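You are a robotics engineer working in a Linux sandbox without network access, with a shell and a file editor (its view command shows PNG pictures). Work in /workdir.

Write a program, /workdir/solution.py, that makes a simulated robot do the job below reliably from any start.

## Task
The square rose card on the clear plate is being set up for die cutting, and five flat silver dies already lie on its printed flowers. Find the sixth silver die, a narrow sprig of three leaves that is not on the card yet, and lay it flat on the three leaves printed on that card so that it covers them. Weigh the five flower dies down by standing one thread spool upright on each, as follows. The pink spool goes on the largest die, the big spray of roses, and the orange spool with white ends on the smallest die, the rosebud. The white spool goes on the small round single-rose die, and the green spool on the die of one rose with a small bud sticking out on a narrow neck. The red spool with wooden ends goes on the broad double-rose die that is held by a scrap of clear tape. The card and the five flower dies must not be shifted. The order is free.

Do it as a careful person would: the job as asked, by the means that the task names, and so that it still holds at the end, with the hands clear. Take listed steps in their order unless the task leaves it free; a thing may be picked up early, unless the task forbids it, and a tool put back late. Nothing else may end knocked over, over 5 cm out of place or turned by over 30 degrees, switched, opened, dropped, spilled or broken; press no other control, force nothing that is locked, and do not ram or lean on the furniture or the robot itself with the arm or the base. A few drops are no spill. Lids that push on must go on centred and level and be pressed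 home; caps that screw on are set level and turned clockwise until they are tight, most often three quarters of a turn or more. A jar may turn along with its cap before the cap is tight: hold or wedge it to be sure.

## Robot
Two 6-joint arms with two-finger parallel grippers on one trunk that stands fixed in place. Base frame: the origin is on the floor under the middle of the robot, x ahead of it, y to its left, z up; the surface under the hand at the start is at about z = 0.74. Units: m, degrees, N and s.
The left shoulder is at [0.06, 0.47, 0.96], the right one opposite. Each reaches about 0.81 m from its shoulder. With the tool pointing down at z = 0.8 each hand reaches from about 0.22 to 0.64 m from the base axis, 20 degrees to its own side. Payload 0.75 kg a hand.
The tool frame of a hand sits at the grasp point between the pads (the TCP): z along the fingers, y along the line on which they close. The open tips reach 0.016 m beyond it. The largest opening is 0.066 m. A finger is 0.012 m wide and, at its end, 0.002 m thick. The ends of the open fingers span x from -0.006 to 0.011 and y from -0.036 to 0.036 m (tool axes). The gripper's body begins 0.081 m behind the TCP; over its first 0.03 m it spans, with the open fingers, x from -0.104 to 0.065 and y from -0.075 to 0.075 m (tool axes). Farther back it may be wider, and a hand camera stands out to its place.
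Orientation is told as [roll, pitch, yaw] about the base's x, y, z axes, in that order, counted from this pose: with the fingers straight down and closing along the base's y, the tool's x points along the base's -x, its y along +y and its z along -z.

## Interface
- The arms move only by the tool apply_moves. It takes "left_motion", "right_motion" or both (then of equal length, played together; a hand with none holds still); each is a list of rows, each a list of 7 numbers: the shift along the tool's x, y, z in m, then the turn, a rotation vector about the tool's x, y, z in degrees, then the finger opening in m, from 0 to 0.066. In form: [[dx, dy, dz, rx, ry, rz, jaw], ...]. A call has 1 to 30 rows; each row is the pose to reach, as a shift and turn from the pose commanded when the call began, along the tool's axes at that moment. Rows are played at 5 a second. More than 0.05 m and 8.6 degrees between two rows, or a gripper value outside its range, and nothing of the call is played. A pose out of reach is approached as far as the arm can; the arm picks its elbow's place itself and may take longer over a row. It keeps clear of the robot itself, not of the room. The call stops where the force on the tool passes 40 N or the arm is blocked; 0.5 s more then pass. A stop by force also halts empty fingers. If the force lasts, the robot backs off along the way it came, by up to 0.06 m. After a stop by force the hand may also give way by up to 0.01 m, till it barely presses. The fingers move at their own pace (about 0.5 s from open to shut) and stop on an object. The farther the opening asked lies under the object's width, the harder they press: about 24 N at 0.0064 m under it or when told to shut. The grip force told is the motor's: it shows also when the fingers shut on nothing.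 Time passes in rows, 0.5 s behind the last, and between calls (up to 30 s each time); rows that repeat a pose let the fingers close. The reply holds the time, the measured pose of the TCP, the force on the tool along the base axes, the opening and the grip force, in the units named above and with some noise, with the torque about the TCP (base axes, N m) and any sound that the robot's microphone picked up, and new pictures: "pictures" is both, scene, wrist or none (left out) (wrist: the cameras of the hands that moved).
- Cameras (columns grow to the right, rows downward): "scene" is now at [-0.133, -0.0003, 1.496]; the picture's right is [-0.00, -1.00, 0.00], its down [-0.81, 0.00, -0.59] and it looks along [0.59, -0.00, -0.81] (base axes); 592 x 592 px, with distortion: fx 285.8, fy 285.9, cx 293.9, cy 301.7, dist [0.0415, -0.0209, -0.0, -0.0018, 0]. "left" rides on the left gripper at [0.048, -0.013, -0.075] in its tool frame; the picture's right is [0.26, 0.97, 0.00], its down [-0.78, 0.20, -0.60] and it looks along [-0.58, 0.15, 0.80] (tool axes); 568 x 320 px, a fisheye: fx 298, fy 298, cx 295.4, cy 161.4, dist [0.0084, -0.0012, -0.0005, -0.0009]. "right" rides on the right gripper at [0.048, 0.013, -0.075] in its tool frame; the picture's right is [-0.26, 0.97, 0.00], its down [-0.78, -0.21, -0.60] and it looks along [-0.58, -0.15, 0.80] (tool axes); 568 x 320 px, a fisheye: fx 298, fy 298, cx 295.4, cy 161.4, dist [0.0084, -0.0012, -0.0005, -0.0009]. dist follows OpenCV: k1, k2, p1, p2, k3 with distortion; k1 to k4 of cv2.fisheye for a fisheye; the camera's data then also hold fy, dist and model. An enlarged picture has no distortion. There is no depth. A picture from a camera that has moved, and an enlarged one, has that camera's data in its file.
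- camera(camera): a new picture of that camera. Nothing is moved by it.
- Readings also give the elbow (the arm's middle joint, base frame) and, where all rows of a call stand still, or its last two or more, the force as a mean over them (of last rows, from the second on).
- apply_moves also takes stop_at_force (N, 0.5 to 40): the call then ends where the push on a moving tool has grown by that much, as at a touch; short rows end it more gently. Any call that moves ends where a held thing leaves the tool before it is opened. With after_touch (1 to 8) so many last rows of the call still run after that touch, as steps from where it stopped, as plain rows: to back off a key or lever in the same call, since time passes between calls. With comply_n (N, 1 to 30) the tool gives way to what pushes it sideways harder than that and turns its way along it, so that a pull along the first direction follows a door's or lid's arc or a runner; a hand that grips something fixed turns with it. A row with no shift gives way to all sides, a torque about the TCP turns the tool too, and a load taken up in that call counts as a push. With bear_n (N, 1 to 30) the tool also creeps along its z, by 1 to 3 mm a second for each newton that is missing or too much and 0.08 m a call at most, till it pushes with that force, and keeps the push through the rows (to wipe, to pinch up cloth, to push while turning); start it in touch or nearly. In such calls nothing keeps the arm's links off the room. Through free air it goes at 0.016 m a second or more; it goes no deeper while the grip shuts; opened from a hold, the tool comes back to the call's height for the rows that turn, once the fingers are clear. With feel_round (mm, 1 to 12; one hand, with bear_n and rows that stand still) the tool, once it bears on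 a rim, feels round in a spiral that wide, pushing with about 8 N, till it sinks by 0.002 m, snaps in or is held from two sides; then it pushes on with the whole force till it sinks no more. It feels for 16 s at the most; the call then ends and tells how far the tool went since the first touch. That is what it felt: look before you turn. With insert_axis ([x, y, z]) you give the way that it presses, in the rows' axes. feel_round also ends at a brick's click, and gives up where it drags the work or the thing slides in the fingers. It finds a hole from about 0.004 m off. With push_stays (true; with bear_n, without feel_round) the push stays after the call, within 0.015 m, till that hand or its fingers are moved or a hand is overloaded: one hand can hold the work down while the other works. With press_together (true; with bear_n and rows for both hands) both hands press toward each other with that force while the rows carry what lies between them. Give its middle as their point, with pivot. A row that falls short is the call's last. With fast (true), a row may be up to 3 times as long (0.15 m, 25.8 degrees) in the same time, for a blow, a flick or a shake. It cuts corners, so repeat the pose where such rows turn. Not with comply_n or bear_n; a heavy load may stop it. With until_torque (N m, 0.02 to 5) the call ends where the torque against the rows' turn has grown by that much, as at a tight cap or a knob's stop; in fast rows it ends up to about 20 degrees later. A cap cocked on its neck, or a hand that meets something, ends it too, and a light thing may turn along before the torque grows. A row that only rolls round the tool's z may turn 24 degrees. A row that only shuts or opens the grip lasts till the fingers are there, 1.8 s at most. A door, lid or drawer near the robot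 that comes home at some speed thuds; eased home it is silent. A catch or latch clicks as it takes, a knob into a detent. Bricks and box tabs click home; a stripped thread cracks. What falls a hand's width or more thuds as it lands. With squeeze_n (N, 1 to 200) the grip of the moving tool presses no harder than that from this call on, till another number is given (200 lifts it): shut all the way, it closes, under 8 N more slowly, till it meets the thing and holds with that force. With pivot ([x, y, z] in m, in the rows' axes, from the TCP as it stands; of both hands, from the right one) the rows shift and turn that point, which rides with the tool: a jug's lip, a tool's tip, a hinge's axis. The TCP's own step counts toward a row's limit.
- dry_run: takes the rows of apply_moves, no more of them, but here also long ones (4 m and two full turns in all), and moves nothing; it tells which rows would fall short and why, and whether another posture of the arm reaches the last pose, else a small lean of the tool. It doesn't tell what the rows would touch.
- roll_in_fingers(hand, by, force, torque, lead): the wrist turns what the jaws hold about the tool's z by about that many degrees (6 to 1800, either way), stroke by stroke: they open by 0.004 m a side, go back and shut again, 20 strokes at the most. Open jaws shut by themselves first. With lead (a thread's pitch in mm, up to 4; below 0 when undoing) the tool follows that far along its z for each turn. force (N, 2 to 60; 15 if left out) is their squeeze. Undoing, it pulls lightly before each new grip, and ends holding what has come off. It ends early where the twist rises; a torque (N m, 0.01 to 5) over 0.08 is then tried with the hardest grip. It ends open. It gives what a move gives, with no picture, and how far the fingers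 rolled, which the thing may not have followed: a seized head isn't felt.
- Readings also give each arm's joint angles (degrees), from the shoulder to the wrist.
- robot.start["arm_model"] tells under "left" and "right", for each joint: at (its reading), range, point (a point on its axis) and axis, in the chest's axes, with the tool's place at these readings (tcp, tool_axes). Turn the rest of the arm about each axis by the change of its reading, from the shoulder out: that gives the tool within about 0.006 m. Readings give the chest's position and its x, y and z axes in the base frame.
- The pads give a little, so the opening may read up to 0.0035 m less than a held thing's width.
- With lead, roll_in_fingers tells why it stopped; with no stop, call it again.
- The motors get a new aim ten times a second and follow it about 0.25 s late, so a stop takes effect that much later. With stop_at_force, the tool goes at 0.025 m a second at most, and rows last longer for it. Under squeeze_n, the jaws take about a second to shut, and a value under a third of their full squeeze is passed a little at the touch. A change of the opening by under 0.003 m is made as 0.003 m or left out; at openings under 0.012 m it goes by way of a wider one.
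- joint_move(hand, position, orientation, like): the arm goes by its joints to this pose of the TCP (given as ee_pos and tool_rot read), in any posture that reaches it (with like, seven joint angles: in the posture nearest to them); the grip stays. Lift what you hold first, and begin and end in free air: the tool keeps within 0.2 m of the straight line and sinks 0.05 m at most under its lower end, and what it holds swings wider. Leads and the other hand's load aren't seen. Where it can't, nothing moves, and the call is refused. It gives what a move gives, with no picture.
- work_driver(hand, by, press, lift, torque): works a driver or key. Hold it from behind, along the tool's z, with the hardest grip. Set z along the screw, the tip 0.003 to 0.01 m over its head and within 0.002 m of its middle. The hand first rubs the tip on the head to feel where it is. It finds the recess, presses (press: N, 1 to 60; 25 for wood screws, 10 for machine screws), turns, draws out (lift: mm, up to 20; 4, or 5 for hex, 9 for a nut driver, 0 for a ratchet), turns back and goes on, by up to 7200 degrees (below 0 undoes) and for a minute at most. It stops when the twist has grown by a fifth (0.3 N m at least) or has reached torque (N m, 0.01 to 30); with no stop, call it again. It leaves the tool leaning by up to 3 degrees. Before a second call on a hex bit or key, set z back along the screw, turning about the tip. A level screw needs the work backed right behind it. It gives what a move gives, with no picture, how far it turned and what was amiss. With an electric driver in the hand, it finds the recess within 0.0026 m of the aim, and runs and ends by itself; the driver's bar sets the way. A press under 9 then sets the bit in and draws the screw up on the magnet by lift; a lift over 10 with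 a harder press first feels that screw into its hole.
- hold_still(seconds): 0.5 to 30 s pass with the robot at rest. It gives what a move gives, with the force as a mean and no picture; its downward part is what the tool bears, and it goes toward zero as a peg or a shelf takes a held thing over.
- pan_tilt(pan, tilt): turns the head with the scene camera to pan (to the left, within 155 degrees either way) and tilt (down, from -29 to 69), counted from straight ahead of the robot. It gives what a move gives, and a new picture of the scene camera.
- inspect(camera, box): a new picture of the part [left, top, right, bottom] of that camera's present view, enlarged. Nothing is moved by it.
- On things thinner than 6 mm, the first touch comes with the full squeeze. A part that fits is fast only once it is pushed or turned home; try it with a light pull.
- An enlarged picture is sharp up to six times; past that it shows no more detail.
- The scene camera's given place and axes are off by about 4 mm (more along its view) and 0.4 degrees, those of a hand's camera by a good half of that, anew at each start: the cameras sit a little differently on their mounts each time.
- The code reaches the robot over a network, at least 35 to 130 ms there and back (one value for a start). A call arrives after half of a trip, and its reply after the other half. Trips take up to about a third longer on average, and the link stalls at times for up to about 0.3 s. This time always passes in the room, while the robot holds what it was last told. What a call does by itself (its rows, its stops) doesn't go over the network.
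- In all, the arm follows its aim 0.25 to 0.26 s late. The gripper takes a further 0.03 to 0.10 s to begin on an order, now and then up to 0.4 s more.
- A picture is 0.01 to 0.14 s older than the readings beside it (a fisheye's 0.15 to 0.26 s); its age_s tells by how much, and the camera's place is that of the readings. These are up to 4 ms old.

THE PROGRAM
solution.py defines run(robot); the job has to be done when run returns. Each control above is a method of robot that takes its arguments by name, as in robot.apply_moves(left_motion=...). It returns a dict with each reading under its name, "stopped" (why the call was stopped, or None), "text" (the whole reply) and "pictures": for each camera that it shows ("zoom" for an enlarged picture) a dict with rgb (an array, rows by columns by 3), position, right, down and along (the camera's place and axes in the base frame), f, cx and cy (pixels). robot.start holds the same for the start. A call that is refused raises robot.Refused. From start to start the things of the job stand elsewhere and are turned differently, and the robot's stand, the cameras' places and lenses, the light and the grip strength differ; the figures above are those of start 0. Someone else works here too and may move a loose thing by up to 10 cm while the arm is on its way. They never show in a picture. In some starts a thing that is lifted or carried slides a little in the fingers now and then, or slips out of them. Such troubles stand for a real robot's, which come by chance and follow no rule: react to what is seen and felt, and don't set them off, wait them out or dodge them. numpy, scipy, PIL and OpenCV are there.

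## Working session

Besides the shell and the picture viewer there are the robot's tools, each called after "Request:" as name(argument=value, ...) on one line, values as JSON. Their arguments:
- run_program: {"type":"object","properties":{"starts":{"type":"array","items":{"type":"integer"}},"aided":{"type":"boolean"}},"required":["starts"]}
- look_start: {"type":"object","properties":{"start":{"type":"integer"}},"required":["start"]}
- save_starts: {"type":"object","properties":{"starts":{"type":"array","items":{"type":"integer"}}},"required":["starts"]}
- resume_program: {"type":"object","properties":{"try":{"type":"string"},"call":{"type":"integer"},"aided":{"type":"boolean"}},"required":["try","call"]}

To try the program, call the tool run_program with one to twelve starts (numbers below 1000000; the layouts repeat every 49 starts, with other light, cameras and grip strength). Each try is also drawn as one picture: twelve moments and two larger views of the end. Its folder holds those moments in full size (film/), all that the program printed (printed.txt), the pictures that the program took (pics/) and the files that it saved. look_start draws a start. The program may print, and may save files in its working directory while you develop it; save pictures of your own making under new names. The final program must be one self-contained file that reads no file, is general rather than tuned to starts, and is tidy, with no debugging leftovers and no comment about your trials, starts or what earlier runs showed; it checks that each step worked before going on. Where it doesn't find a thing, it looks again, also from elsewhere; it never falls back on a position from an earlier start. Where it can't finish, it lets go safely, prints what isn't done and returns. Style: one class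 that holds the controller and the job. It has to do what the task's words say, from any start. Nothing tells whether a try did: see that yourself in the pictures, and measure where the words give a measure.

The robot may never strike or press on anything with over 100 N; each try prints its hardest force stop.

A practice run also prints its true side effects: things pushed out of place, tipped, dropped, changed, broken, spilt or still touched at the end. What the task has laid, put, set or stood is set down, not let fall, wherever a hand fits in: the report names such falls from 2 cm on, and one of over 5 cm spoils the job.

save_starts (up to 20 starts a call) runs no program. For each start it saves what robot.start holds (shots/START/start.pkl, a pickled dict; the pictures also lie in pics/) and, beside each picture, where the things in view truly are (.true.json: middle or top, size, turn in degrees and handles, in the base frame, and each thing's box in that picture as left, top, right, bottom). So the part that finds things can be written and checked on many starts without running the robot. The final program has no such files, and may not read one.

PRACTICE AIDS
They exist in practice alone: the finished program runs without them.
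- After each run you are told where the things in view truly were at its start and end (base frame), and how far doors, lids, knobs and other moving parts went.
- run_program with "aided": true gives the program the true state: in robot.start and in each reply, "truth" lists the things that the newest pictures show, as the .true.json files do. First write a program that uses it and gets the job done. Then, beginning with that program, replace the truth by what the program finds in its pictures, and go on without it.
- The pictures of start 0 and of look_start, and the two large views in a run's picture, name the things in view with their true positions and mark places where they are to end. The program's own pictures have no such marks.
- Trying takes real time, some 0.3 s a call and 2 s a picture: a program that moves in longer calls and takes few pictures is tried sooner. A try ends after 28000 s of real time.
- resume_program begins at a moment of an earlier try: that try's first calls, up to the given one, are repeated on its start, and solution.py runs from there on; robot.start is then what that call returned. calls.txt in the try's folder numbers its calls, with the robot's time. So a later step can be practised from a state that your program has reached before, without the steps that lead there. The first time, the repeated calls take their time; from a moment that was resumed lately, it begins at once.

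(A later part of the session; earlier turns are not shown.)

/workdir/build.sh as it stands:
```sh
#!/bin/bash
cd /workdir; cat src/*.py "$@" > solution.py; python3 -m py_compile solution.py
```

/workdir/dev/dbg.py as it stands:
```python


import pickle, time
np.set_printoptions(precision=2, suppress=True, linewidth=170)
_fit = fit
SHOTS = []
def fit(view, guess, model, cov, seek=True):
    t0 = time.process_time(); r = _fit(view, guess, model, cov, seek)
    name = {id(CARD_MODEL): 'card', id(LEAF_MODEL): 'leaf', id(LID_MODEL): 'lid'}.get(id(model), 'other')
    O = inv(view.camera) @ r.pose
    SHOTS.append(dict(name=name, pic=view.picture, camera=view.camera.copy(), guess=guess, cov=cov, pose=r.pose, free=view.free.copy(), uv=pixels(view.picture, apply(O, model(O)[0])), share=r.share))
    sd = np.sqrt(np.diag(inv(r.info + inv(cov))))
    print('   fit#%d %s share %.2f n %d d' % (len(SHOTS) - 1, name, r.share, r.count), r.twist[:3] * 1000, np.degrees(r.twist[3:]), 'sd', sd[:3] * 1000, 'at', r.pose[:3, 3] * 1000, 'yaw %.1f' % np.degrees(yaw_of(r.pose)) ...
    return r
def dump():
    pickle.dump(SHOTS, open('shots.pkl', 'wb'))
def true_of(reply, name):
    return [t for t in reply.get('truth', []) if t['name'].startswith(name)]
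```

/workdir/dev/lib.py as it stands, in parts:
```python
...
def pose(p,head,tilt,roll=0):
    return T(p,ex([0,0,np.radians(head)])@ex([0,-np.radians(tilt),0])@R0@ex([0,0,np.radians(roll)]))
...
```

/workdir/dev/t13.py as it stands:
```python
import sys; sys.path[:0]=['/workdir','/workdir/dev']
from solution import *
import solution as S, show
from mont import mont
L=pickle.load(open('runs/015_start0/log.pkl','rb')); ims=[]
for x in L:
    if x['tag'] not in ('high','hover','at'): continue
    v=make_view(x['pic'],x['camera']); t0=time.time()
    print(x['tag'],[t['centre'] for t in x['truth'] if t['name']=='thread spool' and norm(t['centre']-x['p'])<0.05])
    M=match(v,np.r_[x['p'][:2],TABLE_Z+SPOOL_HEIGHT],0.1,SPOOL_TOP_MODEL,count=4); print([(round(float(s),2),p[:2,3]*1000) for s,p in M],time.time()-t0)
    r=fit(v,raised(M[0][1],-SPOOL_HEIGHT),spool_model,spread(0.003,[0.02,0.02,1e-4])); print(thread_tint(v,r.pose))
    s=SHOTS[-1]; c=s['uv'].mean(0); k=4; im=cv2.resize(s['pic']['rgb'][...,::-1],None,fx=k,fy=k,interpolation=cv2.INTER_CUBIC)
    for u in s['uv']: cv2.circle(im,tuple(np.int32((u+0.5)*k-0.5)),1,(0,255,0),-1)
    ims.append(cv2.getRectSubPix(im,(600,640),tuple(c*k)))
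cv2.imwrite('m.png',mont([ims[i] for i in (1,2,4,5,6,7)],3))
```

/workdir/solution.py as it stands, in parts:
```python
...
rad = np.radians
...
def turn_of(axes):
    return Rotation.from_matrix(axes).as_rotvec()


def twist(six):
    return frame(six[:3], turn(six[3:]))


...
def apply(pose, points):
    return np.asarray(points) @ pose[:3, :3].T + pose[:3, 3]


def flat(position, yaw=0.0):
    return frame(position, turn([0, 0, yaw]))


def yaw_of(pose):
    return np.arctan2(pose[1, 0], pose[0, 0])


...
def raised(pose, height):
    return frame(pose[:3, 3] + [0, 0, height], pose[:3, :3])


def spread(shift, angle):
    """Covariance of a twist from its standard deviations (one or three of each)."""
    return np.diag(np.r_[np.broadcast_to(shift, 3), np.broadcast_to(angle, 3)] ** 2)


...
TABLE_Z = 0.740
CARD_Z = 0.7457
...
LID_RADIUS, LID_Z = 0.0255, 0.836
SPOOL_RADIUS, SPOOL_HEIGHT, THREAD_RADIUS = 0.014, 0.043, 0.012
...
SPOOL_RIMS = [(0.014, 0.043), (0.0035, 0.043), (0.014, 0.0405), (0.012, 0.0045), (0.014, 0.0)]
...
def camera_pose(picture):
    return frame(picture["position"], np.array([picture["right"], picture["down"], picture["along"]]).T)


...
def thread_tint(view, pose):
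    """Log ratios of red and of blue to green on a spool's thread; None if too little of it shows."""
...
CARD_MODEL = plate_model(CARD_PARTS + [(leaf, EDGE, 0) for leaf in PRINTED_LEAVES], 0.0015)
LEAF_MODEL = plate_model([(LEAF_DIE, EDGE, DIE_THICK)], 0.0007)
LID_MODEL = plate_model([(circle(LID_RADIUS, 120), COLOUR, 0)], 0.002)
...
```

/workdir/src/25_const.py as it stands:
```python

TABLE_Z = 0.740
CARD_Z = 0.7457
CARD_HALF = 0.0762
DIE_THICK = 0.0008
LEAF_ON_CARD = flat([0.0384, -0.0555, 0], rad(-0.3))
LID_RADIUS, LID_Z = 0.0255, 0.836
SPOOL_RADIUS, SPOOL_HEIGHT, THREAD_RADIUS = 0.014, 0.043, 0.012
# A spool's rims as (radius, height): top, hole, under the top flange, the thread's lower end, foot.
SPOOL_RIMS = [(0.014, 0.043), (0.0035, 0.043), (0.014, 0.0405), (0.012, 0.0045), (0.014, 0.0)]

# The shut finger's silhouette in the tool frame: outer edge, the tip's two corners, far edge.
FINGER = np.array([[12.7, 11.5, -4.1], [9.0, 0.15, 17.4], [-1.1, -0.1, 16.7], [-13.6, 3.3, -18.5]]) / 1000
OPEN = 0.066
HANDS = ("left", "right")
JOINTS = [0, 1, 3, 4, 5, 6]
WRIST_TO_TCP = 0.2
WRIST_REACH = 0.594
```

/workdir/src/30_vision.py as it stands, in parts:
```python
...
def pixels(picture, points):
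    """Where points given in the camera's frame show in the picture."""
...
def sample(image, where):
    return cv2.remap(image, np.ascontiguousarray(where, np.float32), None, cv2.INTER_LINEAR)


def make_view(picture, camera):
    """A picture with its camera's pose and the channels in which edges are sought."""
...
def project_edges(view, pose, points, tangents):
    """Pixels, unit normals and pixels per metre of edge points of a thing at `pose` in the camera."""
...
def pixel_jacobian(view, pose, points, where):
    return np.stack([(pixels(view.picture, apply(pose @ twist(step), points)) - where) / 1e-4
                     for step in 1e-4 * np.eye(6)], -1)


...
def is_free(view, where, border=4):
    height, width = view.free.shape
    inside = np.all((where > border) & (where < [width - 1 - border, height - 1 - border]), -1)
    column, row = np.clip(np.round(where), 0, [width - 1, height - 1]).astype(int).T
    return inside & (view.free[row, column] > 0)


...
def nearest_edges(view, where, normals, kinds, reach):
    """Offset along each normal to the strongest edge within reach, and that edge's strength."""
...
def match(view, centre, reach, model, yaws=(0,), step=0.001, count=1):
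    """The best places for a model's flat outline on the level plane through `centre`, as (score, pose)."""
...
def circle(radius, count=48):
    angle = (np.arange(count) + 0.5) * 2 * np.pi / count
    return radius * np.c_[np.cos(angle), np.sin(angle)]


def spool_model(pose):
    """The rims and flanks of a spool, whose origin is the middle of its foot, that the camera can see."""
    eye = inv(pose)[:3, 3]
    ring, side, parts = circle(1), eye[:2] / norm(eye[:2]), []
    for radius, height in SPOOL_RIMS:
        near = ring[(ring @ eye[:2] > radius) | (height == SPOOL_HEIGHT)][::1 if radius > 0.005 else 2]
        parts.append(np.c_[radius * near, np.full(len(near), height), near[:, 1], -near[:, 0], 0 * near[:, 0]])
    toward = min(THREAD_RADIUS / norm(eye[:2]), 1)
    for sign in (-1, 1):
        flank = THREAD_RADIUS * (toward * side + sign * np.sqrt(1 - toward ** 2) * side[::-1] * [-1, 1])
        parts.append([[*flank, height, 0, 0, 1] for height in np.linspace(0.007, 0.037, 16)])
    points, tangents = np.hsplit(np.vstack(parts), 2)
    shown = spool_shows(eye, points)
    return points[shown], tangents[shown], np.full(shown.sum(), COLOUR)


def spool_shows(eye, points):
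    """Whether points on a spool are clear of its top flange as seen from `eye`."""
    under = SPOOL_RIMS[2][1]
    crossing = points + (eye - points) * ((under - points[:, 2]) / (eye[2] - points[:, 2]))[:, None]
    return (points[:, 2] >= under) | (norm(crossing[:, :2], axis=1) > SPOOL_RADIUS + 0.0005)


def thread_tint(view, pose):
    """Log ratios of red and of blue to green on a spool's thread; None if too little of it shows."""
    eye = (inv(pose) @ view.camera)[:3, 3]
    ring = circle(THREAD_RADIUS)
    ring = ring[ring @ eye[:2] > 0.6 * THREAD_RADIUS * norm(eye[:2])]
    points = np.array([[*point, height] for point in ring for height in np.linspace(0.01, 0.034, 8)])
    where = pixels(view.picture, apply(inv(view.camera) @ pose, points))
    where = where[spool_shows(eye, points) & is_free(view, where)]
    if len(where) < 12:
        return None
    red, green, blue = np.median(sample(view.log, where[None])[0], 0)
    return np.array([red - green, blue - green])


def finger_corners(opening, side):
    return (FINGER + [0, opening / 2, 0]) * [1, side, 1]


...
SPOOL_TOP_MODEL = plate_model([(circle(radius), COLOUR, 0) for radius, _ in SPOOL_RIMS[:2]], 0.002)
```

View /workdir/m.png

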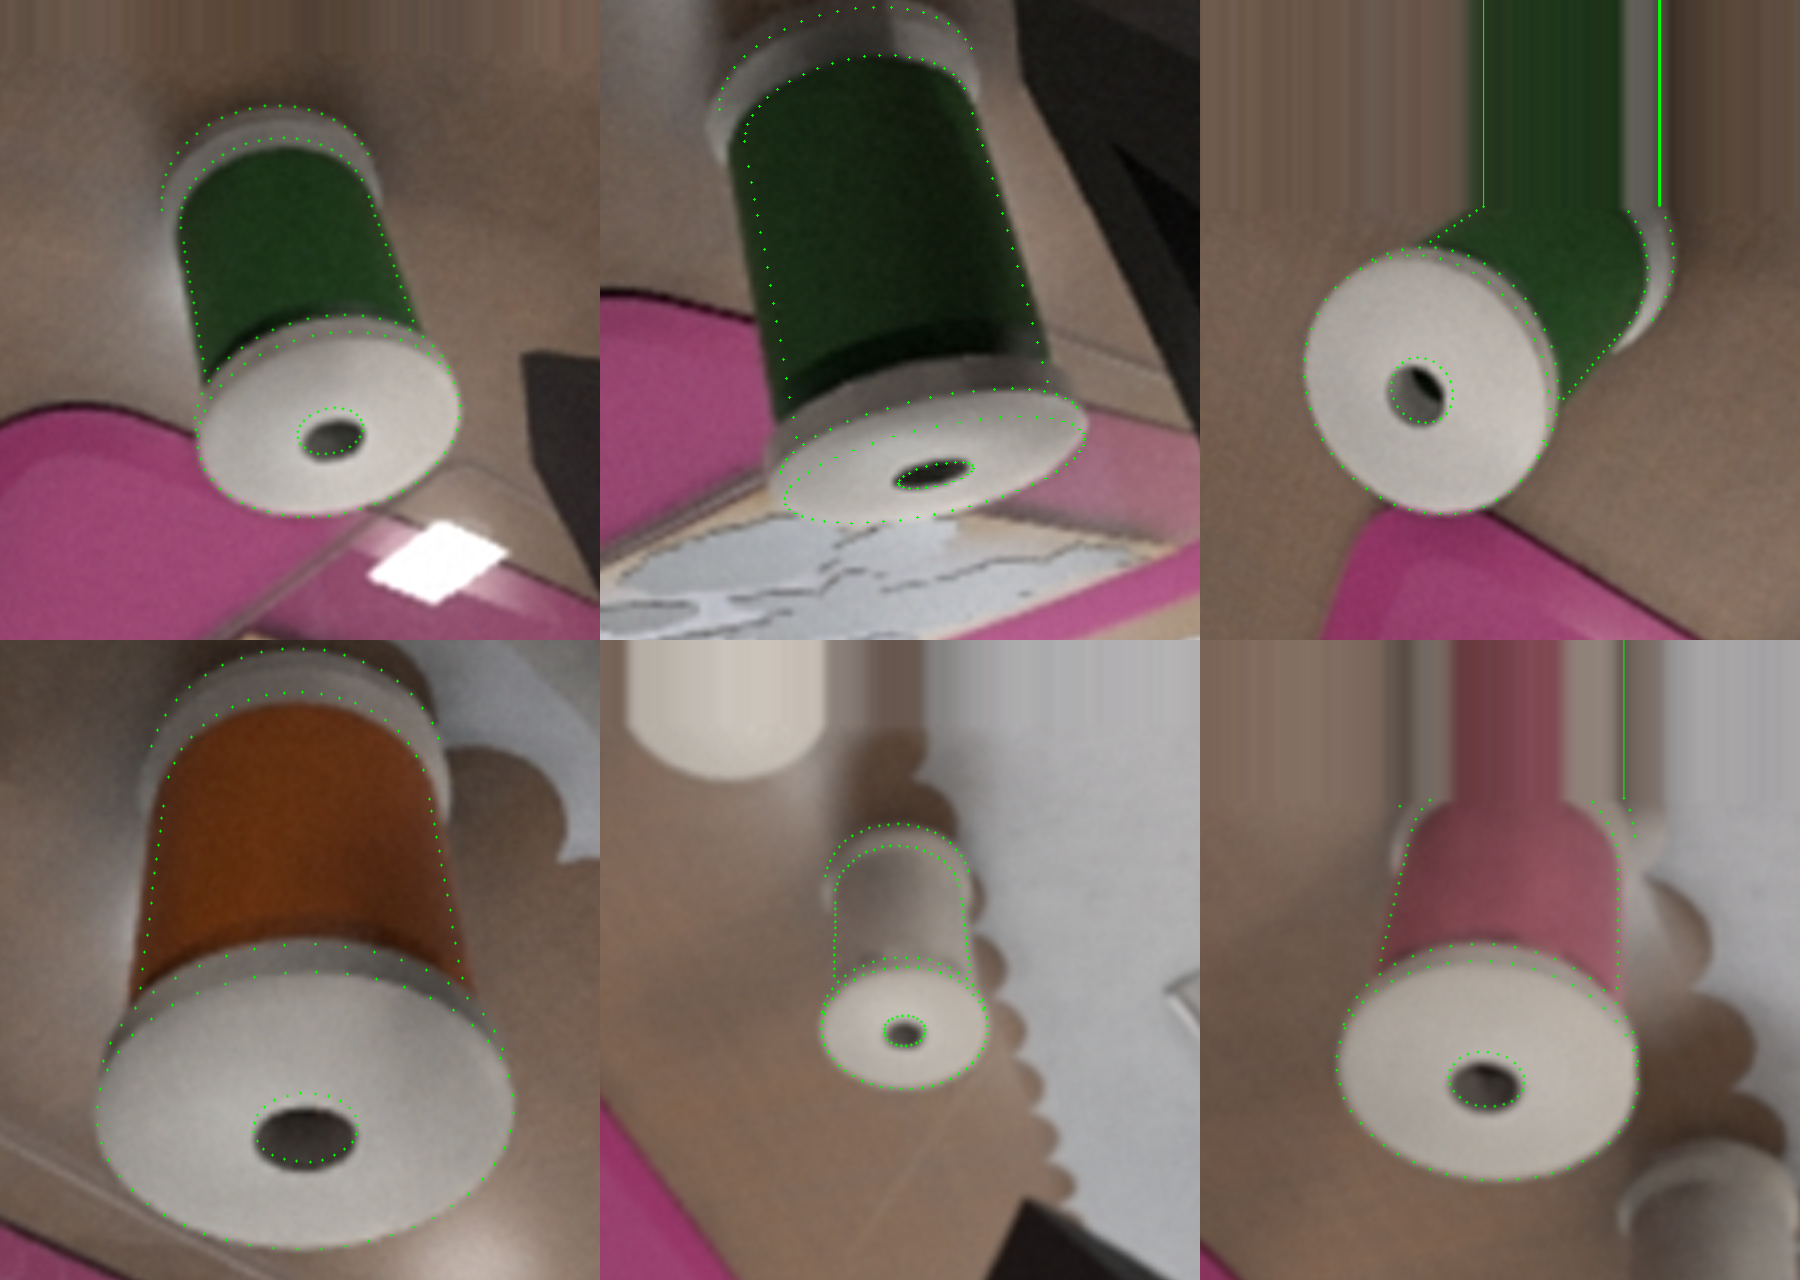

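```bash
cd /workdir; python3 - <<'E'
s=open('src/30_vision.py').read()
s=s.replace("    for radius, height in SPOOL_RIMS:\n        near = ring[(ring @ eye[:2] > radius) | (height == SPOOL_HEIGHT)][::1 if radius > 0.005 else 2]","    for index, (radius, height) in enumerate(SPOOL_RIMS):\n        near = (ring, ring[::2], ring[ring @ eye[:2] > radius])[min(index, 2)]")
open('src/30_vision.py','w').write(s)
E
./build.sh dev/dbg.py; cat > dev/t14.py <<'E'
import sys; sys.path[:0]=['/workdir','/workdir/dev']
from solution import *
import solution as S
from scipy.optimize import least_squares
L=pickle.load(open('runs/015_start0/log.pkl','rb')); V=[]
def setp(p):
    S.SPOOL_RIMS=[(0.014,p[0]),(p[1],0.043),(p[7],p[2]),(p[3],p[4]),(p[5],p[6])]; S.THREAD_RADIUS=p[3]
p=np.array([41.8,3.2,39.4,12.7,5,14,1.2,14])/1000; setp(p)
for x in L:
    if x['tag'] not in ('high','hover','at'): continue
    v=make_view(x['pic'],x['camera'])
    for s,P in match(v,np.r_[x['p'][:2],TABLE_Z+0.042],0.1,SPOOL_TOP_MODEL,count=3):
        if s>0.55:
            r=S._fit(v,raised(P,-0.042),spool_model,spread(0.003,[0.01,0.01,1e-4])); 
            if r.count>70: V.append([v,r.pose]); print(r.share,r.count,r.pose[:3,3]*1000)
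for it in range(6):
    A=[];B=[];n=len(V); pri=[]
    for k,(v,P) in enumerate(V):
        setp(p); O=inv(v.camera)@P; pts,tg,kd=spool_model(O); w,nm,sc=project_edges(v,O,pts,tg); off,st=nearest_edges(v,w,nm,kd,2); ok=is_free(v,w)&(st>0.01)
        J=np.zeros((len(pts),len(p)+6*n)); J[:,len(p)+6*k:len(p)+6*k+6]=np.einsum('ni,nij->nj',nm,pixel_jacobian(v,O,pts,w))
        r=norm(pts[:,:2],axis=1); z=pts[:,2]; rd=np.c_[pts[:,:2]/r[:,None],0*r]; up=np.tile([0,0,1.],(len(r),1))
        def D(m,d): return m*np.einsum('ni,ni->n',nm,pixels(v.picture,apply(O,pts+1e-4*d))-w)/1e-4
        c=np.isclose; flank=tg[:,2]>0.5
        J[:,:len(p)]=np.array([D(c(z,p[0]),up),D(c(z,0.043),rd),D(c(z,p[2]),up),D(flank|c(z,p[4]),rd),D(c(z,p[4]),up),D(c(z,p[6]),rd),D(c(z,p[6]),up),D(c(z,p[2]),rd)]).T
        wt=ok/(1+(off/0.7)**2)/0.4; A.append(J*wt[:,None]); B.append(off*wt)
        tilt=turn_of(P[:3,:3]); R=np.zeros((3,len(p)+6*n)); R[:,len(p)+6*k+3:len(p)+6*k+6]=np.eye(3)/0.006; A.append(R); B.append(-tilt/0.006)
    A.append(np.eye(len(p)+6*n)*100); B.append(np.zeros(len(p)+6*n))
    d=np.linalg.lstsq(np.vstack(A),np.concatenate(B),rcond=None)[0]; p=p+d[:len(p)]
    for k in range(n): V[k][1]=V[k][1]@twist(d[len(p)+6*k:len(p)+6*k+6])
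    print(p*1000)
print([P[:3,3]*1000 for v,P in V])
E
python3 dev/t14.py
```

```text
0.7387387387387387 82 [297.12 -69.28 741.96]
0.7560975609756098 124 [ 334.45 -129.91  737.72]
0.6488095238095238 109 [ 335.01 -129.4   738.95]
0.8387096774193549 78 [296.57 -67.77 741.87]
0.7661290322580645 95 [ 331.86 -133.27  740.85]
0.7066666666666667 106 [297.04 -67.64 740.63]
0.7531645569620253 119 [298.82 -66.18 739.48]
0.7295597484276729 116 [ 334.64 -133.73  739.29]
0.5975609756097561 98 [406.27 249.51 740.57]
0.6218487394957983 74 [333.91 166.86 738.14]
0.7230769230769231 94 [338.2  247.16 741.17]
0.5542168674698795 92 [406.27 250.57 740.96]
[41.95  3.11 38.83 12.5   6.65 13.94  2.47 13.78]
[42.    3.07 38.66 12.41  7.03 14.    3.1  13.75]
[42.02  3.04 38.63 12.37  7.19 14.08  3.44 13.78]
[42.04  3.03 38.64 12.35  7.29 14.14  3.67 13.81]
[42.04  3.01 38.66 12.33  7.36 14.16  3.8  13.83]
[42.04  3.01 38.67 12.32  7.4  14.17  3.89 13.85]
[array([297.06, -68.36, 740.81]), array([ 332.48, -132.25,  739.41]), array([ 332.64, -132.44,  739.81]), array([296.49, -67.81, 741.8 ]), array([ 331.43, -133.23,  740.61]), array([297.01, -68.03, 740.43]), array([297.28, -67.61, 740.31]), array([ 331.78, -132.93,  740.45]), array([405.14, 250.05, 741.33]), array([333.67, 166.92, 738.05]), array([338.12, 246.7 , 740.58]), array([403.41, 251.28, 742.21])]
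```

```bash
cd /workdir; python3 - <<'E'
s=open('src/25_const.py').read()
a=s.index("SPOOL_RADIUS, SPOOL_H"); b=s.index("\n# The shut")
s=s[:a]+"""SPOOL_RADIUS, SPOOL_HEIGHT, THREAD_RADIUS = 0.014, 0.043, 0.0123
# A spool's rims as (radius, height): top, hole, under the top flange, the thread's lower end, two of the foot.
SPOOL_RIMS = [(0.014, 0.042), (0.003, 0.043), (0.0139, 0.0387), (0.0123, 0.0073), (0.014, 0.0042), (0.014, 0.001)]
"""+s[b:]
open('src/25_const.py','w').write(s)
s=open('src/30_vision.py').read()
s=s.replace("np.linspace(0.007, 0.037, 16)","np.linspace(0.009, 0.035, 16)")
open('src/30_vision.py','w').write(s)
E
./build.sh dev/dbg.py; sed -i 's/TABLE_Z+SPOOL_HEIGHT/TABLE_Z+0.042/; s/-SPOOL_HEIGHT/-0.042/' dev/t13.py; python3 dev/t13.py | grep fit
```

```text
   fit#0 other share 0.82 n 93 d [-1.07 -0.47  0.36] [ 1.02  0.92 -0.  ] sd [0.41 1.07 0.81] at [296.93 -67.47 740.36] yaw 0.0 0.30s
   fit#1 other share 0.89 n 166 d [ 0.33 -0.41 -0.42] [0.14 0.14 0.  ] sd [0.15 0.18 0.23] at [ 332.33 -132.41  739.58] yaw 0.0 0.30s
   fit#2 other share 0.88 n 169 d [-0.55 -0.68 -0.08] [ 0.42 -0.31 -0.  ] sd [0.12 0.14 0.13] at [ 332.45 -132.68  739.92] yaw -0.0 0.26s
   fit#3 other share 0.84 n 76 d [-0.4  -0.67  1.6 ] [0.24 0.02 0.  ] sd [0.66 0.48 0.59] at [296.6  -67.67 741.6 ] yaw 0.0 0.26s
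   fit#4 other share 0.88 n 117 d [-0.15 -0.31  0.41] [-0.38 -0.14 -0.  ] sd [0.32 0.12 0.29] at [ 331.85 -133.31  740.41] yaw 0.0 0.26s
   fit#5 other share 0.89 n 158 d [-0.78 -0.65  0.38] [-0.14  0.09 -0.  ] sd [0.09 0.09 0.11] at [297.22 -67.65 740.38] yaw -0.0 0.26s
   fit#6 other share 0.66 n 123 d [-0.86  0.38  0.51] [-0.06 -0.29 -0.  ] sd [0.48 0.23 0.6 ] at [406.14 249.38 740.51] yaw 0.0 0.27s
   fit#7 other share 0.89 n 123 d [-0.89 -0.35  0.6 ] [-0.15  0.12  0.  ] sd [0.24 0.16 0.22] at [338.11 246.65 740.6 ] yaw -0.0 0.27s
```

View /workdir/m.png

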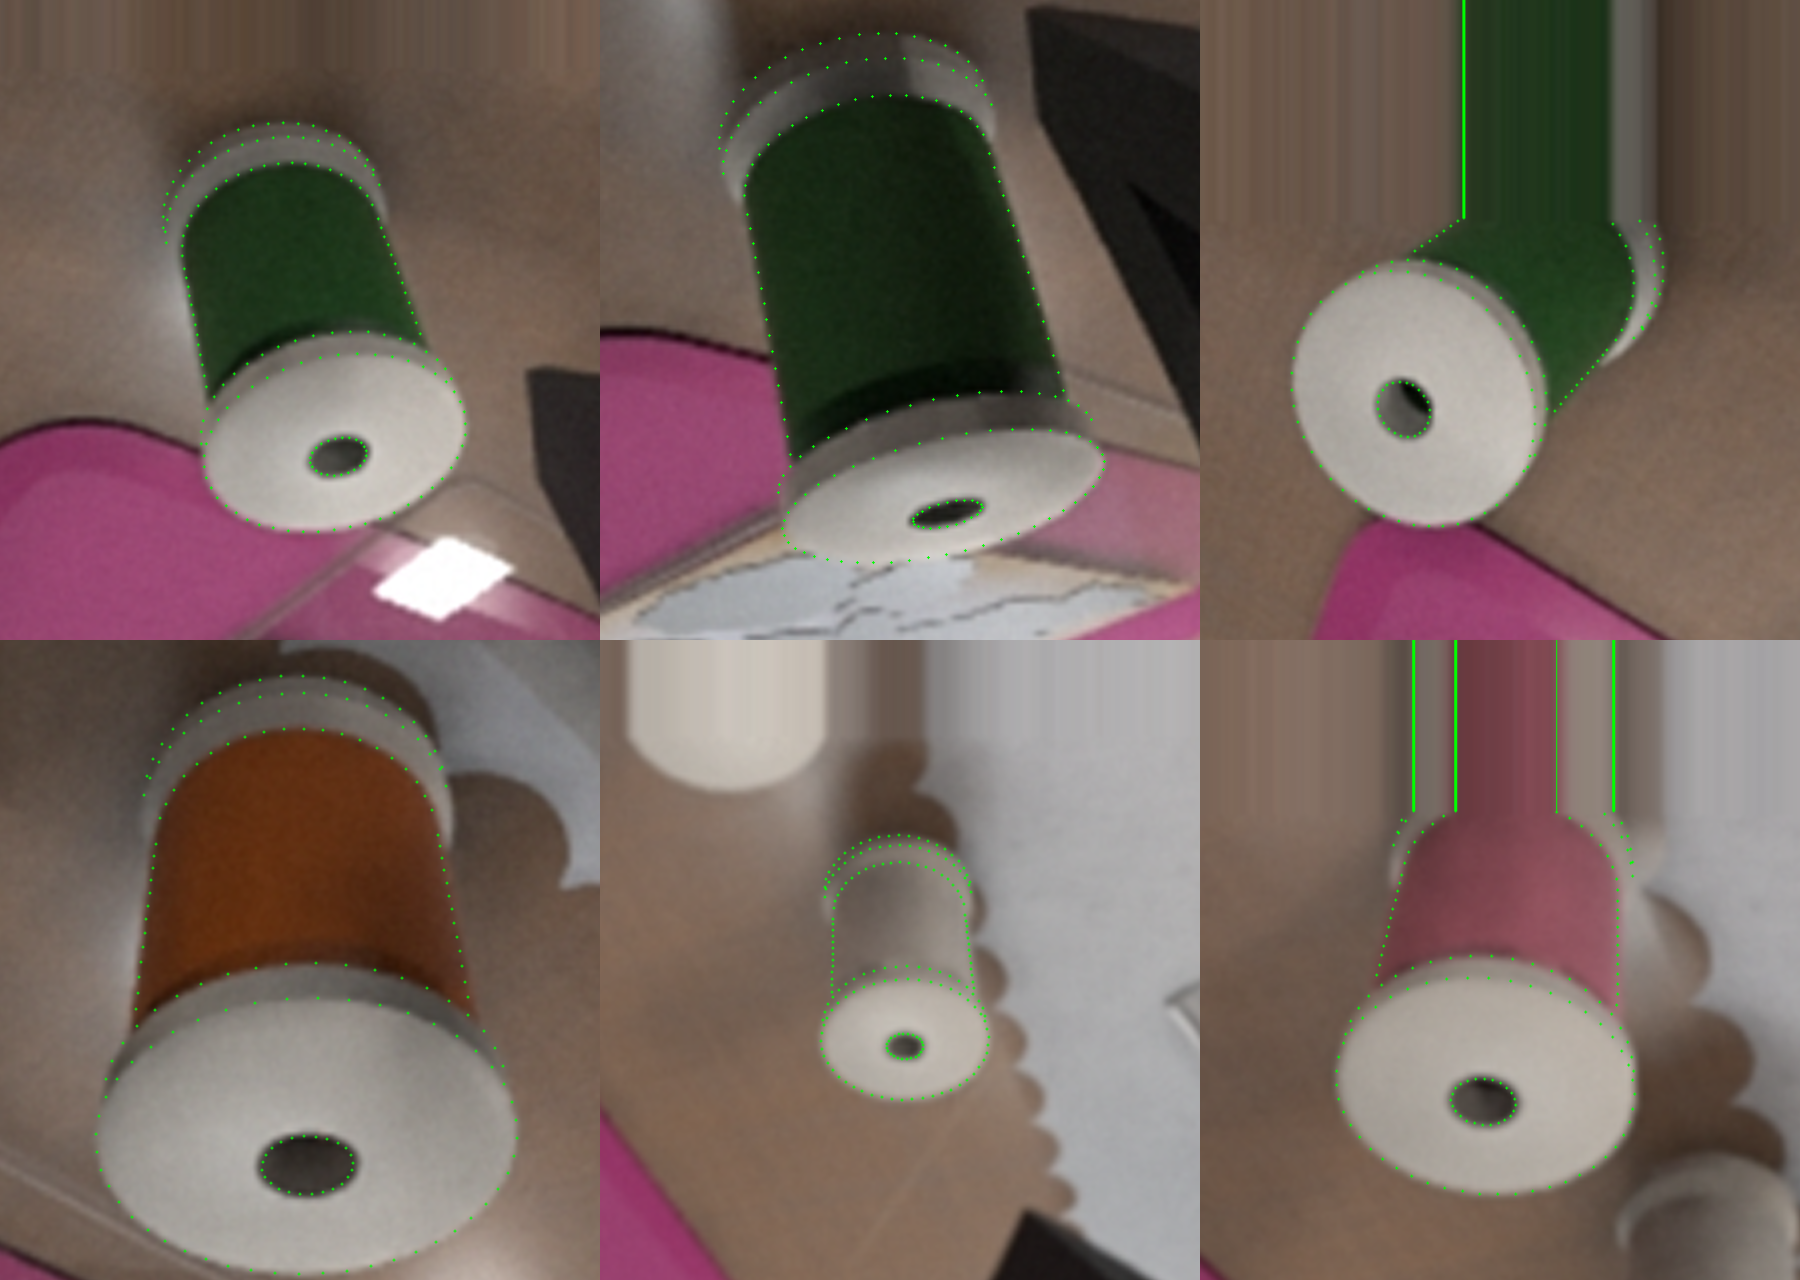

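```bash
cd /workdir; cat > dev/t15.py <<'E'
import sys,glob,json; sys.path[:0]=['/workdir','/workdir/dev']
from solution import *
import solution as S
fit=S._fit
for d in sorted(glob.glob('runs/007_*')+glob.glob('runs/008_*')):
    L=pickle.load(open(d+'/log.pkl','rb')); n=d.split('start')[1]
    P={x['tag']:x['pic'] if 'pic' in x else x for x in L if x['tag'] in('wide','card','jar')}
    T=json.load(open(glob.glob(f'shots/{n}/pics/*scene.true.json')[0])); T=T if isinstance(T,list) else T['things']
    pr=np.array([t for t in T if t['name'].startswith('leaves')][0]['top']); tc=pr+[-0.0364,0.0568,0]
    V={k:make_view(p,camera_pose(p)) for k,p in P.items()}; t0=time.time()
    M=match(V['wide'],[0.48,0,CARD_Z],0.2,CARD_MODEL,rad(np.arange(0,360,3)),0.0025,2)
    print(d,[(round(float(s),2),(p[:2,3]-tc[:2])*1000,round(np.degrees(yaw_of(p)))) for s,p in M],'%.1fs'%(time.time()-t0))
    R=[fit(V['card'],M[0][1]@flat([0,0,0],k*np.pi/2),CARD_MODEL,spread([0.004,0.004,0.006],[0.007,0.007,0.03])) for k in range(4)]
    r=max(R,key=lambda r:r.count); card=flat([*r.pose[:2,3],CARD_Z],yaw_of(r.pose)); fix=card@inv(r.pose)
    print('   shares',[round(x.share,2) for x in R],(r.pose[:3,3]-tc)*1000,np.degrees(turn_of(r.pose[:3,:3])))
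    for v in V.values(): v.camera=fix@v.camera
    off=card[:3,3]-tc; TS=[np.array(t['centre']) for t in T if t['name']=='thread spool']
    for s,p in match(V['wide'],[0.42,0,TABLE_Z+0.042],0.33,SPOOL_TOP_MODEL,count=7):
        r=fit(V['wide'],raised(p,-0.042),spool_model,spread([0.002,0.002,0.0005],[0.003,0.003,1e-4]))
        e=min((r.pose[:2,3]-off[:2]-t[:2] for t in TS),key=norm); print('      spool %.2f share %.2f'%(s,r.share),r.pose[:2,3]*1000,e*1000 if norm(e)<0.02 else '--',thread_tint(V['wide'],r.pose))
    M=match(V['wide'],[0.45,0,LID_Z],0.4,LID_MODEL,step=0.0015,count=3); print('   lid',[(round(float(s),2),(p[:2,3]-off[:2]-pr[:2]+[0.005,0.194])*1000) for s,p in M])
    M=match(V['jar'],M[0][1][:3,3],0.03,LEAF_MODEL,rad(np.arange(0,360,4)),0.0007,2); print('   leaf',[(round(float(s),2),(p[:2,3]-off[:2]-pr[:2]+[0.004,0.195])*1000,round(np.degrees(yaw_of(p)))) for s,p in M])
E
python3 dev/t15.py
```

```text
Traceback (most recent call last):
  File "/workdir/dev/t15.py", line 7, in <module>
    P={x['tag']:x['pic'] if 'pic' in x else x for x in L if x['tag'] in('wide','card','jar')}
                                                            ~^^^^^^^
TypeError: string indices must be integers, not 'str'
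```

```bash
cd /workdir; sed -n 40,88p dev/lib.py | grep -n -A8 -E "def (snap|save)"
```

```text
22:    def snap(s,cam,box=None,tag='pic',h=None):
23-        r=s.r.camera(camera=cam) if box is None else s.r.inspect(camera=cam,box=[int(b) for b in box])
24-        p=r['pictures'][cam if box is None else 'zoom']
25-        if 'left_ee_pos' in r: s.last=r
26-        s.rec(tag,h or (cam if cam!='scene' else 'right'),p); s.log[-1]['cam']=cam
27-        return p
28:    def save(s): pickle.dump(dict(log=s.log,start={k:v for k,v in s.r.start.items() if k!='pictures'}),open('log.pkl','wb'))
29-def project(p,X):
30-    X=np.atleast_2d(X); R=np.array([p['right'],p['down'],p['along']]); c=(X-p['position'])@R.T
31-    if p.get('model')=='fisheye':
32-        r=np.hypot(c[:,0],c[:,1]); th=np.arctan2(r,c[:,2]); k=p['dist']; d=th*(1+k[0]*th**2+k[1]*th**4+k[2]*th**6+k[3]*th**8)/np.maximum(r,1e-9)
33-        return np.c_[p['cx']+p['f']*c[:,0]*d,p['cy']+p['fy']*c[:,1]*d]
34-    x=c[:,0]/c[:,2]; y=c[:,1]/c[:,2]
35-    if p.get('model')=='radial':
36-        k1,k2,p1,p2,k3=p['dist']; r2=x*x+y*y; g=1+k1*r2+k2*r2**2+k3*r2**3
```

```bash
cd /workdir; sed -i "s/L=pickle.load(open(d+'\/log.pkl','rb'));/L=pickle.load(open(d+'\/log.pkl','rb'))['log'];/" dev/t15.py; python3 dev/t15.py > /tmp/o.txt; grep -v spool /tmp/o.txt | cut -c1-170; grep spool /tmp/o.txt | head -42
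```

```text
runs/007_start0 [(0.47, array([-3.6, -0.8]), -3), (0.17, array([-156.1,   -3.3]), 93)] 0.5s
   shares [np.float64(0.83), np.float64(0.34), np.float64(0.33), np.float64(0.34)] [-5.53 -0.55  0.68] [ 0.04 -0.23 -2.  ]
   lid [(0.48, array([0.03, 1.55])), (0.39, array([-26.97,  10.55])), (0.39, array([-235.47,  339.05]))]
   leaf [(0.65, array([0.43, 0.45]), 0), (0.19, array([-27.57,  27.05]), -168)]
runs/007_start1 [(0.44, array([11.4,  1.7]), -3), (0.18, array([-143.6,   -0.8]), 93)] 0.5s
   shares [np.float64(0.86), np.float64(0.31), np.float64(0.3), np.float64(0.31)] [ 1.28  3.   11.42] [ 0.25 -0.51 -2.21]
   lid [(0.49, array([-18.78,   9.  ])), (0.38, array([-278.28,  459.  ])), (0.36, array([-86.28,  36.  ]))]
   leaf [(0.66, array([-0.88, -0.5 ]), 0), (0.26, array([-38.68, -11.  ]), 116)]
runs/007_start15 [(0.43, array([-3.6,  1.7]), -3), (0.18, array([-156.1,   31.7]), 87)] 0.5s
   shares [np.float64(0.83), np.float64(0.35), np.float64(0.36), np.float64(0.34)] [-7.66  0.8   3.44] [-0.12 -0.28 -2.29]
   lid [(0.49, array([-19.34,   9.7 ])), (0.37, array([-353.84,  197.2 ])), (0.36, array([-151.34,  302.2 ]))]
   leaf [(0.66, array([-0.74, -0.5 ]), 0), (0.25, array([-39.24, -11.7 ]), 120)]
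runs/007_start2 [(0.48, array([-1.1, -8.3]), -3), (0.16, array([-148.6,   -5.8]), 180)] 0.6s
   shares [np.float64(0.85), np.float64(0.36), np.float64(0.35), np.float64(0.36)] [-2.58 -9.54  0.08] [-0.21  0.04 -2.13]
   lid [(0.5, array([-0.92,  0.04])), (0.41, array([-56.42, 289.54])), (0.36, array([-221.42,  343.54]))]
   leaf [(0.62, array([ 0.18, -0.36]), 0), (0.18, array([ 26.08, -28.36]), 156)]
runs/007_start3 [(0.54, array([-1.1, -0.8]), -3), (0.17, array([-153.6,    6.7]), 177)] 0.5s
   shares [np.float64(0.83), np.float64(0.33), np.float64(0.33), np.float64(0.33)] [-4.77 -1.71  1.73] [ 0.2  -0.14 -2.41]
   lid [(0.51, array([-2.23,  0.71])), (0.41, array([-222.73,  324.71])), (0.4, array([-60.73, 282.71]))]
   leaf [(0.59, array([-1.13,  0.31]), 0), (0.19, array([-30.53,  24.81]), -164)]
runs/007_start8 [(0.41, array([6.4, 4.2]), -3), (0.16, array([-151.1,   -0.8]), 93)] 0.5s
   shares [np.float64(0.88), np.float64(0.34), np.float64(0.33), np.float64(0.34)] [-1.32  4.11  5.61] [-0.06 -0.31 -1.75]
   lid [(0.46, array([1.32, 0.89])), (0.38, array([-279.18,  452.39])), (0.36, array([-367.68,  134.39]))]
   leaf [(0.66, array([ 1.72, -0.21]), 0), (0.2, array([-27.68,  25.69]), -168)]
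runs/008_start0 [(0.47, array([-3.6, -0.8]), -3), (0.17, array([-156.1,   -3.3]), 93)] 0.5s
   shares [np.float64(0.83), np.float64(0.34), np.float64(0.34), np.float64(0.33)] [-5.52 -0.56  0.66] [ 0.03 -0.23 -2.  ]
   lid [(0.48, array([0.02, 1.56])), (0.39, array([-26.98,  10.56])), (0.39, array([-235.48,  339.06]))]
   leaf [(0.65, array([0.42, 0.46]), 0), (0.19, array([-27.58,  27.06]), -168)]
runs/008_start2 [(0.48, array([-1.1, -8.3]), -3), (0.16, array([-148.6,   -5.8]), 180)] 0.5s
   shares [np.float64(0.84), np.float64(0.36), np.float64(0.35), np.float64(0.36)] [-2.57 -9.55  0.07] [-0.22  0.03 -2.13]
   lid [(0.5, array([-0.93,  0.05])), (0.41, array([-56.43, 289.55])), (0.36, array([-221.43,  343.55]))]
   leaf [(0.62, array([ 0.17, -0.35]), 0), (0.18, array([ 26.07, -28.35]), 156)]
runs/008_start4 [(0.45, array([ 1.4, -0.8]), -3), (0.17, array([-148.6,   11.7]), 90)] 0.5s
   shares [np.float64(0.89), np.float64(0.38), np.float64(0.37), np.float64(0.37)] [-1.41 -0.62  0.7 ] [ 0.06 -0.23 -2.28]
   lid [(0.48, array([-0.59,  0.62])), (0.38, array([-54.59, 296.12])), (0.36, array([-258.59,  107.12]))]
   leaf [(0.66, array([-0.89,  0.22]), 0), (0.22, array([ 27.81, -27.78]), -28)]
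runs/008_start5 [(0.47, array([ 3.9, -5.8]), -3), (0.19, array([-151.1,   -0.8]), -3)] 0.5s
   shares [np.float64(0.85), np.float64(0.32), np.float64(0.33), np.float64(0.31)] [-1.38 -6.88  3.37] [-0.19 -0.56 -2.36]
   lid [(0.46, array([-1.12,  0.38])), (0.41, array([-236.62,  345.38])), (0.37, array([-268.12,  448.88]))]
   leaf [(0.64, array([-0.72, -0.02]), 0), (0.18, array([-27.32,  27.98]), -176)]
      spool 0.85 share 0.76 [292.74 -67.94] [ 2.27 -0.39] [ 0.58 -0.57]
      spool 0.83 share 0.76 [ 325.74 -163.67] [ 2.27 -0.12] [-0.44 -0.52]
      spool 0.76 share 0.72 [325.37 168.52] [ 1.9  -0.93] [ 1.   -0.13]
      spool 0.74 share 0.87 [329.91 245.2 ] [ 1.44 -1.25] [0.47 0.09]
      spool 0.69 share 0.74 [398.45 247.95] [ 0.98 -1.5 ] [ 0.09 -0.05]
      spool 0.35 share 0.28 [301.02 160.22] -- [ 0.2  -0.16]
      spool 0.35 share 0.40 [ 306.47 -159.37] [-16.99   4.18] [ 0.16 -0.16]
      spool 0.86 share 0.77 [301.94 -72.25] [ 1.66 -0.25] [ 0.53 -0.55]
      spool 0.85 share 0.75 [ 315.65 -162.19] [ 1.38 -0.19] [-0.43 -0.42]
      spool 0.84 share 0.87 [374.53 186.03] [2.25 0.03] [0.45 0.1 ]
      spool 0.84 share 0.79 [433.05 185.99] [ 1.77 -0.01] [ 0.07 -0.01]
      spool 0.76 share 0.78 [293.37 137.93] [ 2.09 -0.07] [ 0.75 -0.06]
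      spool 0.36 share 0.34 [276.26 130.46] [-15.02  -7.54] [-0.    0.03]
      spool 0.34 share 0.32 [404.7  176.62] -- [ 0.15 -0.09]
      spool 0.85 share 0.75 [347.27 -63.02] [1.94 0.18] [ 0.5  -0.55]
      spool 0.81 share 0.79 [475.99 156.4 ] [ 1.65 -0.4 ] [ 0.04 -0.  ]
      spool 0.73 share 0.79 [391.9  192.86] [2.57 0.07] [0.38 0.12]
      spool 0.70 share 0.69 [ 360.69 -220.89] [1.35 0.31] [-0.49 -0.42]
      spool 0.69 share 0.78 [361.29  71.71] [ 1.96 -0.09] [ 0.77 -0.08]
      spool 0.34 share 0.28 [684.79  84.5 ] -- [ 0.09 -0.07]
      spool 0.33 share 0.36 [335.67  67.82] -- [ 0.13 -0.12]
      spool 0.85 share 0.87 [261.98 207.23] [ 1.55 -0.23] [0.45 0.1 ]
      spool 0.85 share 0.73 [253.94 -87.36] [1.52 0.18] [-0.36 -0.39]
      spool 0.84 share 0.75 [268.06 -28.4 ] [1.64 0.13] [ 0.56 -0.58]
      spool 0.84 share 0.77 [287.89 143.28] [ 1.47 -0.18] [ 0.06 -0.06]
      spool 0.66 share 0.75 [241.81  59.38] [ 1.39 -0.08] [ 0.63 -0.07]
      spool 0.40 share 0.35 [219.89  54.25] -- [-0.    0.01]
      spool 0.33 share 0.39 [235.94 196.94] -- [ 0.18 -0.14]
      spool 0.85 share 0.84 [332.67 267.82] [3.44 0.53] [0.45 0.06]
      spool 0.85 share 0.75 [305.73  51.19] [2.5 0.9] [ 0.48 -0.51]
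      spool 0.84 share 0.74 [449.74 259.88] [ 2.51 -0.41] [ 0.09 -0.07]
      spool 0.82 share 0.74 [ 312.44 -114.49] [1.21 1.22] [-0.38 -0.44]
      spool 0.69 share 0.77 [331.5  147.61] [2.27 0.32] [ 0.82 -0.14]
      spool 0.33 share 0.39 [301.85 140.77] -- [ 0.18 -0.17]
      spool 0.33 share 0.27 [642.1  176.17] -- [ 0.14 -0.13]
      spool 0.85 share 0.77 [352.43  54.99] [ 1.76 -1.12] [ 0.53 -0.58]
      spool 0.84 share 0.76 [364.82 -49.81] [ 2.15 -0.93] [-0.46 -0.45]
      spool 0.75 share 0.89 [362.71 292.64] [ 0.03 -1.47] [0.44 0.13]
      spool 0.73 share 0.73 [357.59 127.81] [ 0.92 -1.31] [ 0.97 -0.08]
      spool 0.69 share 0.71 [423.29 298.54] [-0.38 -1.57] [ 0.06 -0.02]
      spool 0.33 share 0.22 [692.54 180.86] -- [ 0.16 -0.11]
      spool 0.31 share 0.36 [338.13 278.91] -- [ 0.18 -0.12]
```

```bash
cd /workdir; python3 - <<'E'
import json,glob
seen={}
for f in glob.glob('shots/*/pics/*.true.json'):
    T=json.load(open(f)); T=T if isinstance(T,list) else T['things']
    pr=[t for t in T if t['name'].startswith('leaves')]
    if not pr: continue
    for t in T:
        c=t.get('centre') or t.get('top')
        seen.setdefault(t['name'],[]).append([c[0]-pr[0]['top'][0]+0.525,c[1]-pr[0]['top'][1]-0.056,c[2],*(list(t.get('size',[0,0,0]))+[0])[:3]])
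import numpy as np
np.set_printoptions(precision=3,suppress=True,linewidth=200)
for k,v in seen.items(): v=np.array(v); print(k,len(v),v[:,:3].min(0),v[:,:3].max(0),v[0,3:])
E
```

```text
leaf trio die 147 [ 0.521 -0.251  0.837] [ 0.521 -0.251  0.837] [0.036 0.064 0.001]
leaves printed on the pink topper 147 [ 0.525 -0.056  0.746] [ 0.525 -0.056  0.746] [0.04  0.067 0.   ]
thread spool 735 [ 0.29  -0.18   0.762] [0.452 0.25  0.762] [0.028 0.028 0.043]
rose spray die 147 [0.47  0.021 0.746] [0.47  0.021 0.746] [0.106 0.106 0.001]
rose and bud die 147 [ 0.444 -0.038  0.746] [ 0.444 -0.038  0.746] [0.065 0.061 0.001]
double rose die 147 [0.528 0.043 0.746] [0.528 0.043 0.746] [0.058 0.068 0.001]
single rose die 147 [ 0.54  -0.014  0.746] [ 0.54  -0.014  0.746] [0.042 0.04  0.001]
rosebud die 147 [ 0.492 -0.048  0.746] [ 0.492 -0.048  0.746] [0.032 0.028 0.001]
bead jar lid 81 [ 0.52  -0.25   0.829] [ 0.52  -0.25   0.829] [0.051 0.051 0.015]
bead jar 78 [ 0.52  -0.25   0.786] [ 0.52  -0.25   0.786] [0.06  0.06  0.093]
brown non-stick liner 129 [0.474 0.034 0.74 ] [0.474 0.034 0.74 ] [0.46  0.394 0.   ]
lamp head 84 [0.627 0.163 1.196] [0.627 0.163 1.196] [0. 0. 0.]
scored cutting plate 99 [0.468 0.001 0.744] [0.468 0.001 0.744] [0.155 0.229 0.003]
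low-tack tape piece 12 [0.545 0.059 0.746] [0.545 0.059 0.746] [0.019 0.025 0.001]
pink rose topper card 66 [0.489 0.001 0.746] [0.489 0.001 0.746] [0.152 0.152 0.   ]
pink silicone mat 24 [0.508 0.012 0.741] [0.508 0.013 0.741] [0.31  0.277 0.002]
lamp switch 6 [0.661 0.258 0.786] [0.661 0.258 0.786] [0. 0. 0.]
white task lamp 6 [0.688 0.273 0.975] [0.688 0.273 0.975] [0.124 0.167 0.469]
clear grid ruler 3 [0.585 0.374 0.741] [0.585 0.374 0.741] [0.318 0.038 0.002]
```

View /workdir/start0/pics/000_scene.png

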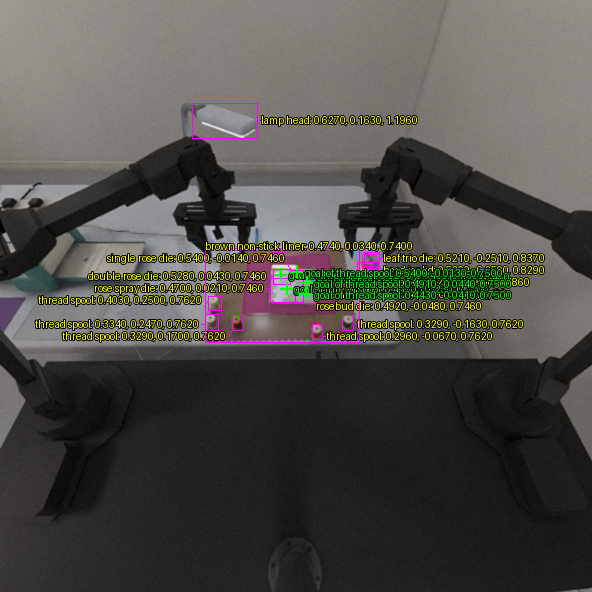

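```bash
cd /workdir; python3 - <<'E'
s=open('src/30_vision.py').read()
a=s.index("def thread_tint"); b=s.index("def finger_corners(")
s=s[:a]+'''def spool_tints(view, pose):
    """Log ratios red/green and blue/green of a spool's thread (nan if hidden) and red/blue of its top."""
    eye, ring = (inv(pose) @ view.camera)[:3, 3], circle(1)
    facing = THREAD_RADIUS * ring[ring @ eye[:2] > 0.6 * norm(eye[:2])]
    thread = np.array([[*point, height] for point in facing for height in np.linspace(0.011, 0.033, 8)])
    colours = []
    for points in (thread[spool_shows(eye, thread)], np.c_[0.009 * ring, np.full(len(ring), SPOOL_HEIGHT)]):
        where = pixels(view.picture, apply(inv(view.camera) @ pose, points))
        where = where[is_free(view, where)]
        colours.append(np.log(np.median(sample(view.rgb, where[None])[0], 0) + 8) if len(where) > 11 else np.full(3, np.nan))
    (red, green, blue), top = colours
    return np.array([red - green, blue - green, top[0] - top[2]])


'''+s[b:]
open('src/30_vision.py','w').write(s)
E
./build.sh dev/dbg.py; sed -i 's/thread_tint/spool_tints/' dev/t15.py; python3 dev/t15.py | grep spool | awk '$4>0.55' | sed 's/.*\[/[/' | sort | awk 'NR%2==0' | paste - - - -
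```

```text
[ 0.06 -0.03  0.02]	[ 0.07 -0.06  0.05]	[ 0.09 -0.05 -0.01]	[ 0.11 -0.06  0.04]
[ 0.37  0.23 -0.11]	[ 0.5   0.12 -0.02]	[ 0.54 -0.63  0.05]	[ 0.59 -0.66 -0.01]
[ 0.62 -0.74  0.02]	[ 0.63 -0.65  0.05]	[ 0.63 -0.75  0.05]	[ 0.74 -0.09  0.58]
[ 0.93 -0.08  0.47]	[ 1.   -0.03  0.41]	[ 1.11 -0.09  0.57]	[ 1.13 -0.15  0.56]
[-0.43 -0.46  0.05]	[-0.45 -0.52  0.06]	[-0.51 -0.59  0.06]	[-0.52 -0.52  0.02]
[-0.59 -0.52 -0.03]	[0.38 0.09 0.  ]	[0.49 0.15 0.02]	[0.51 0.12 0.05]
[0.52 0.11 0.04]			
```

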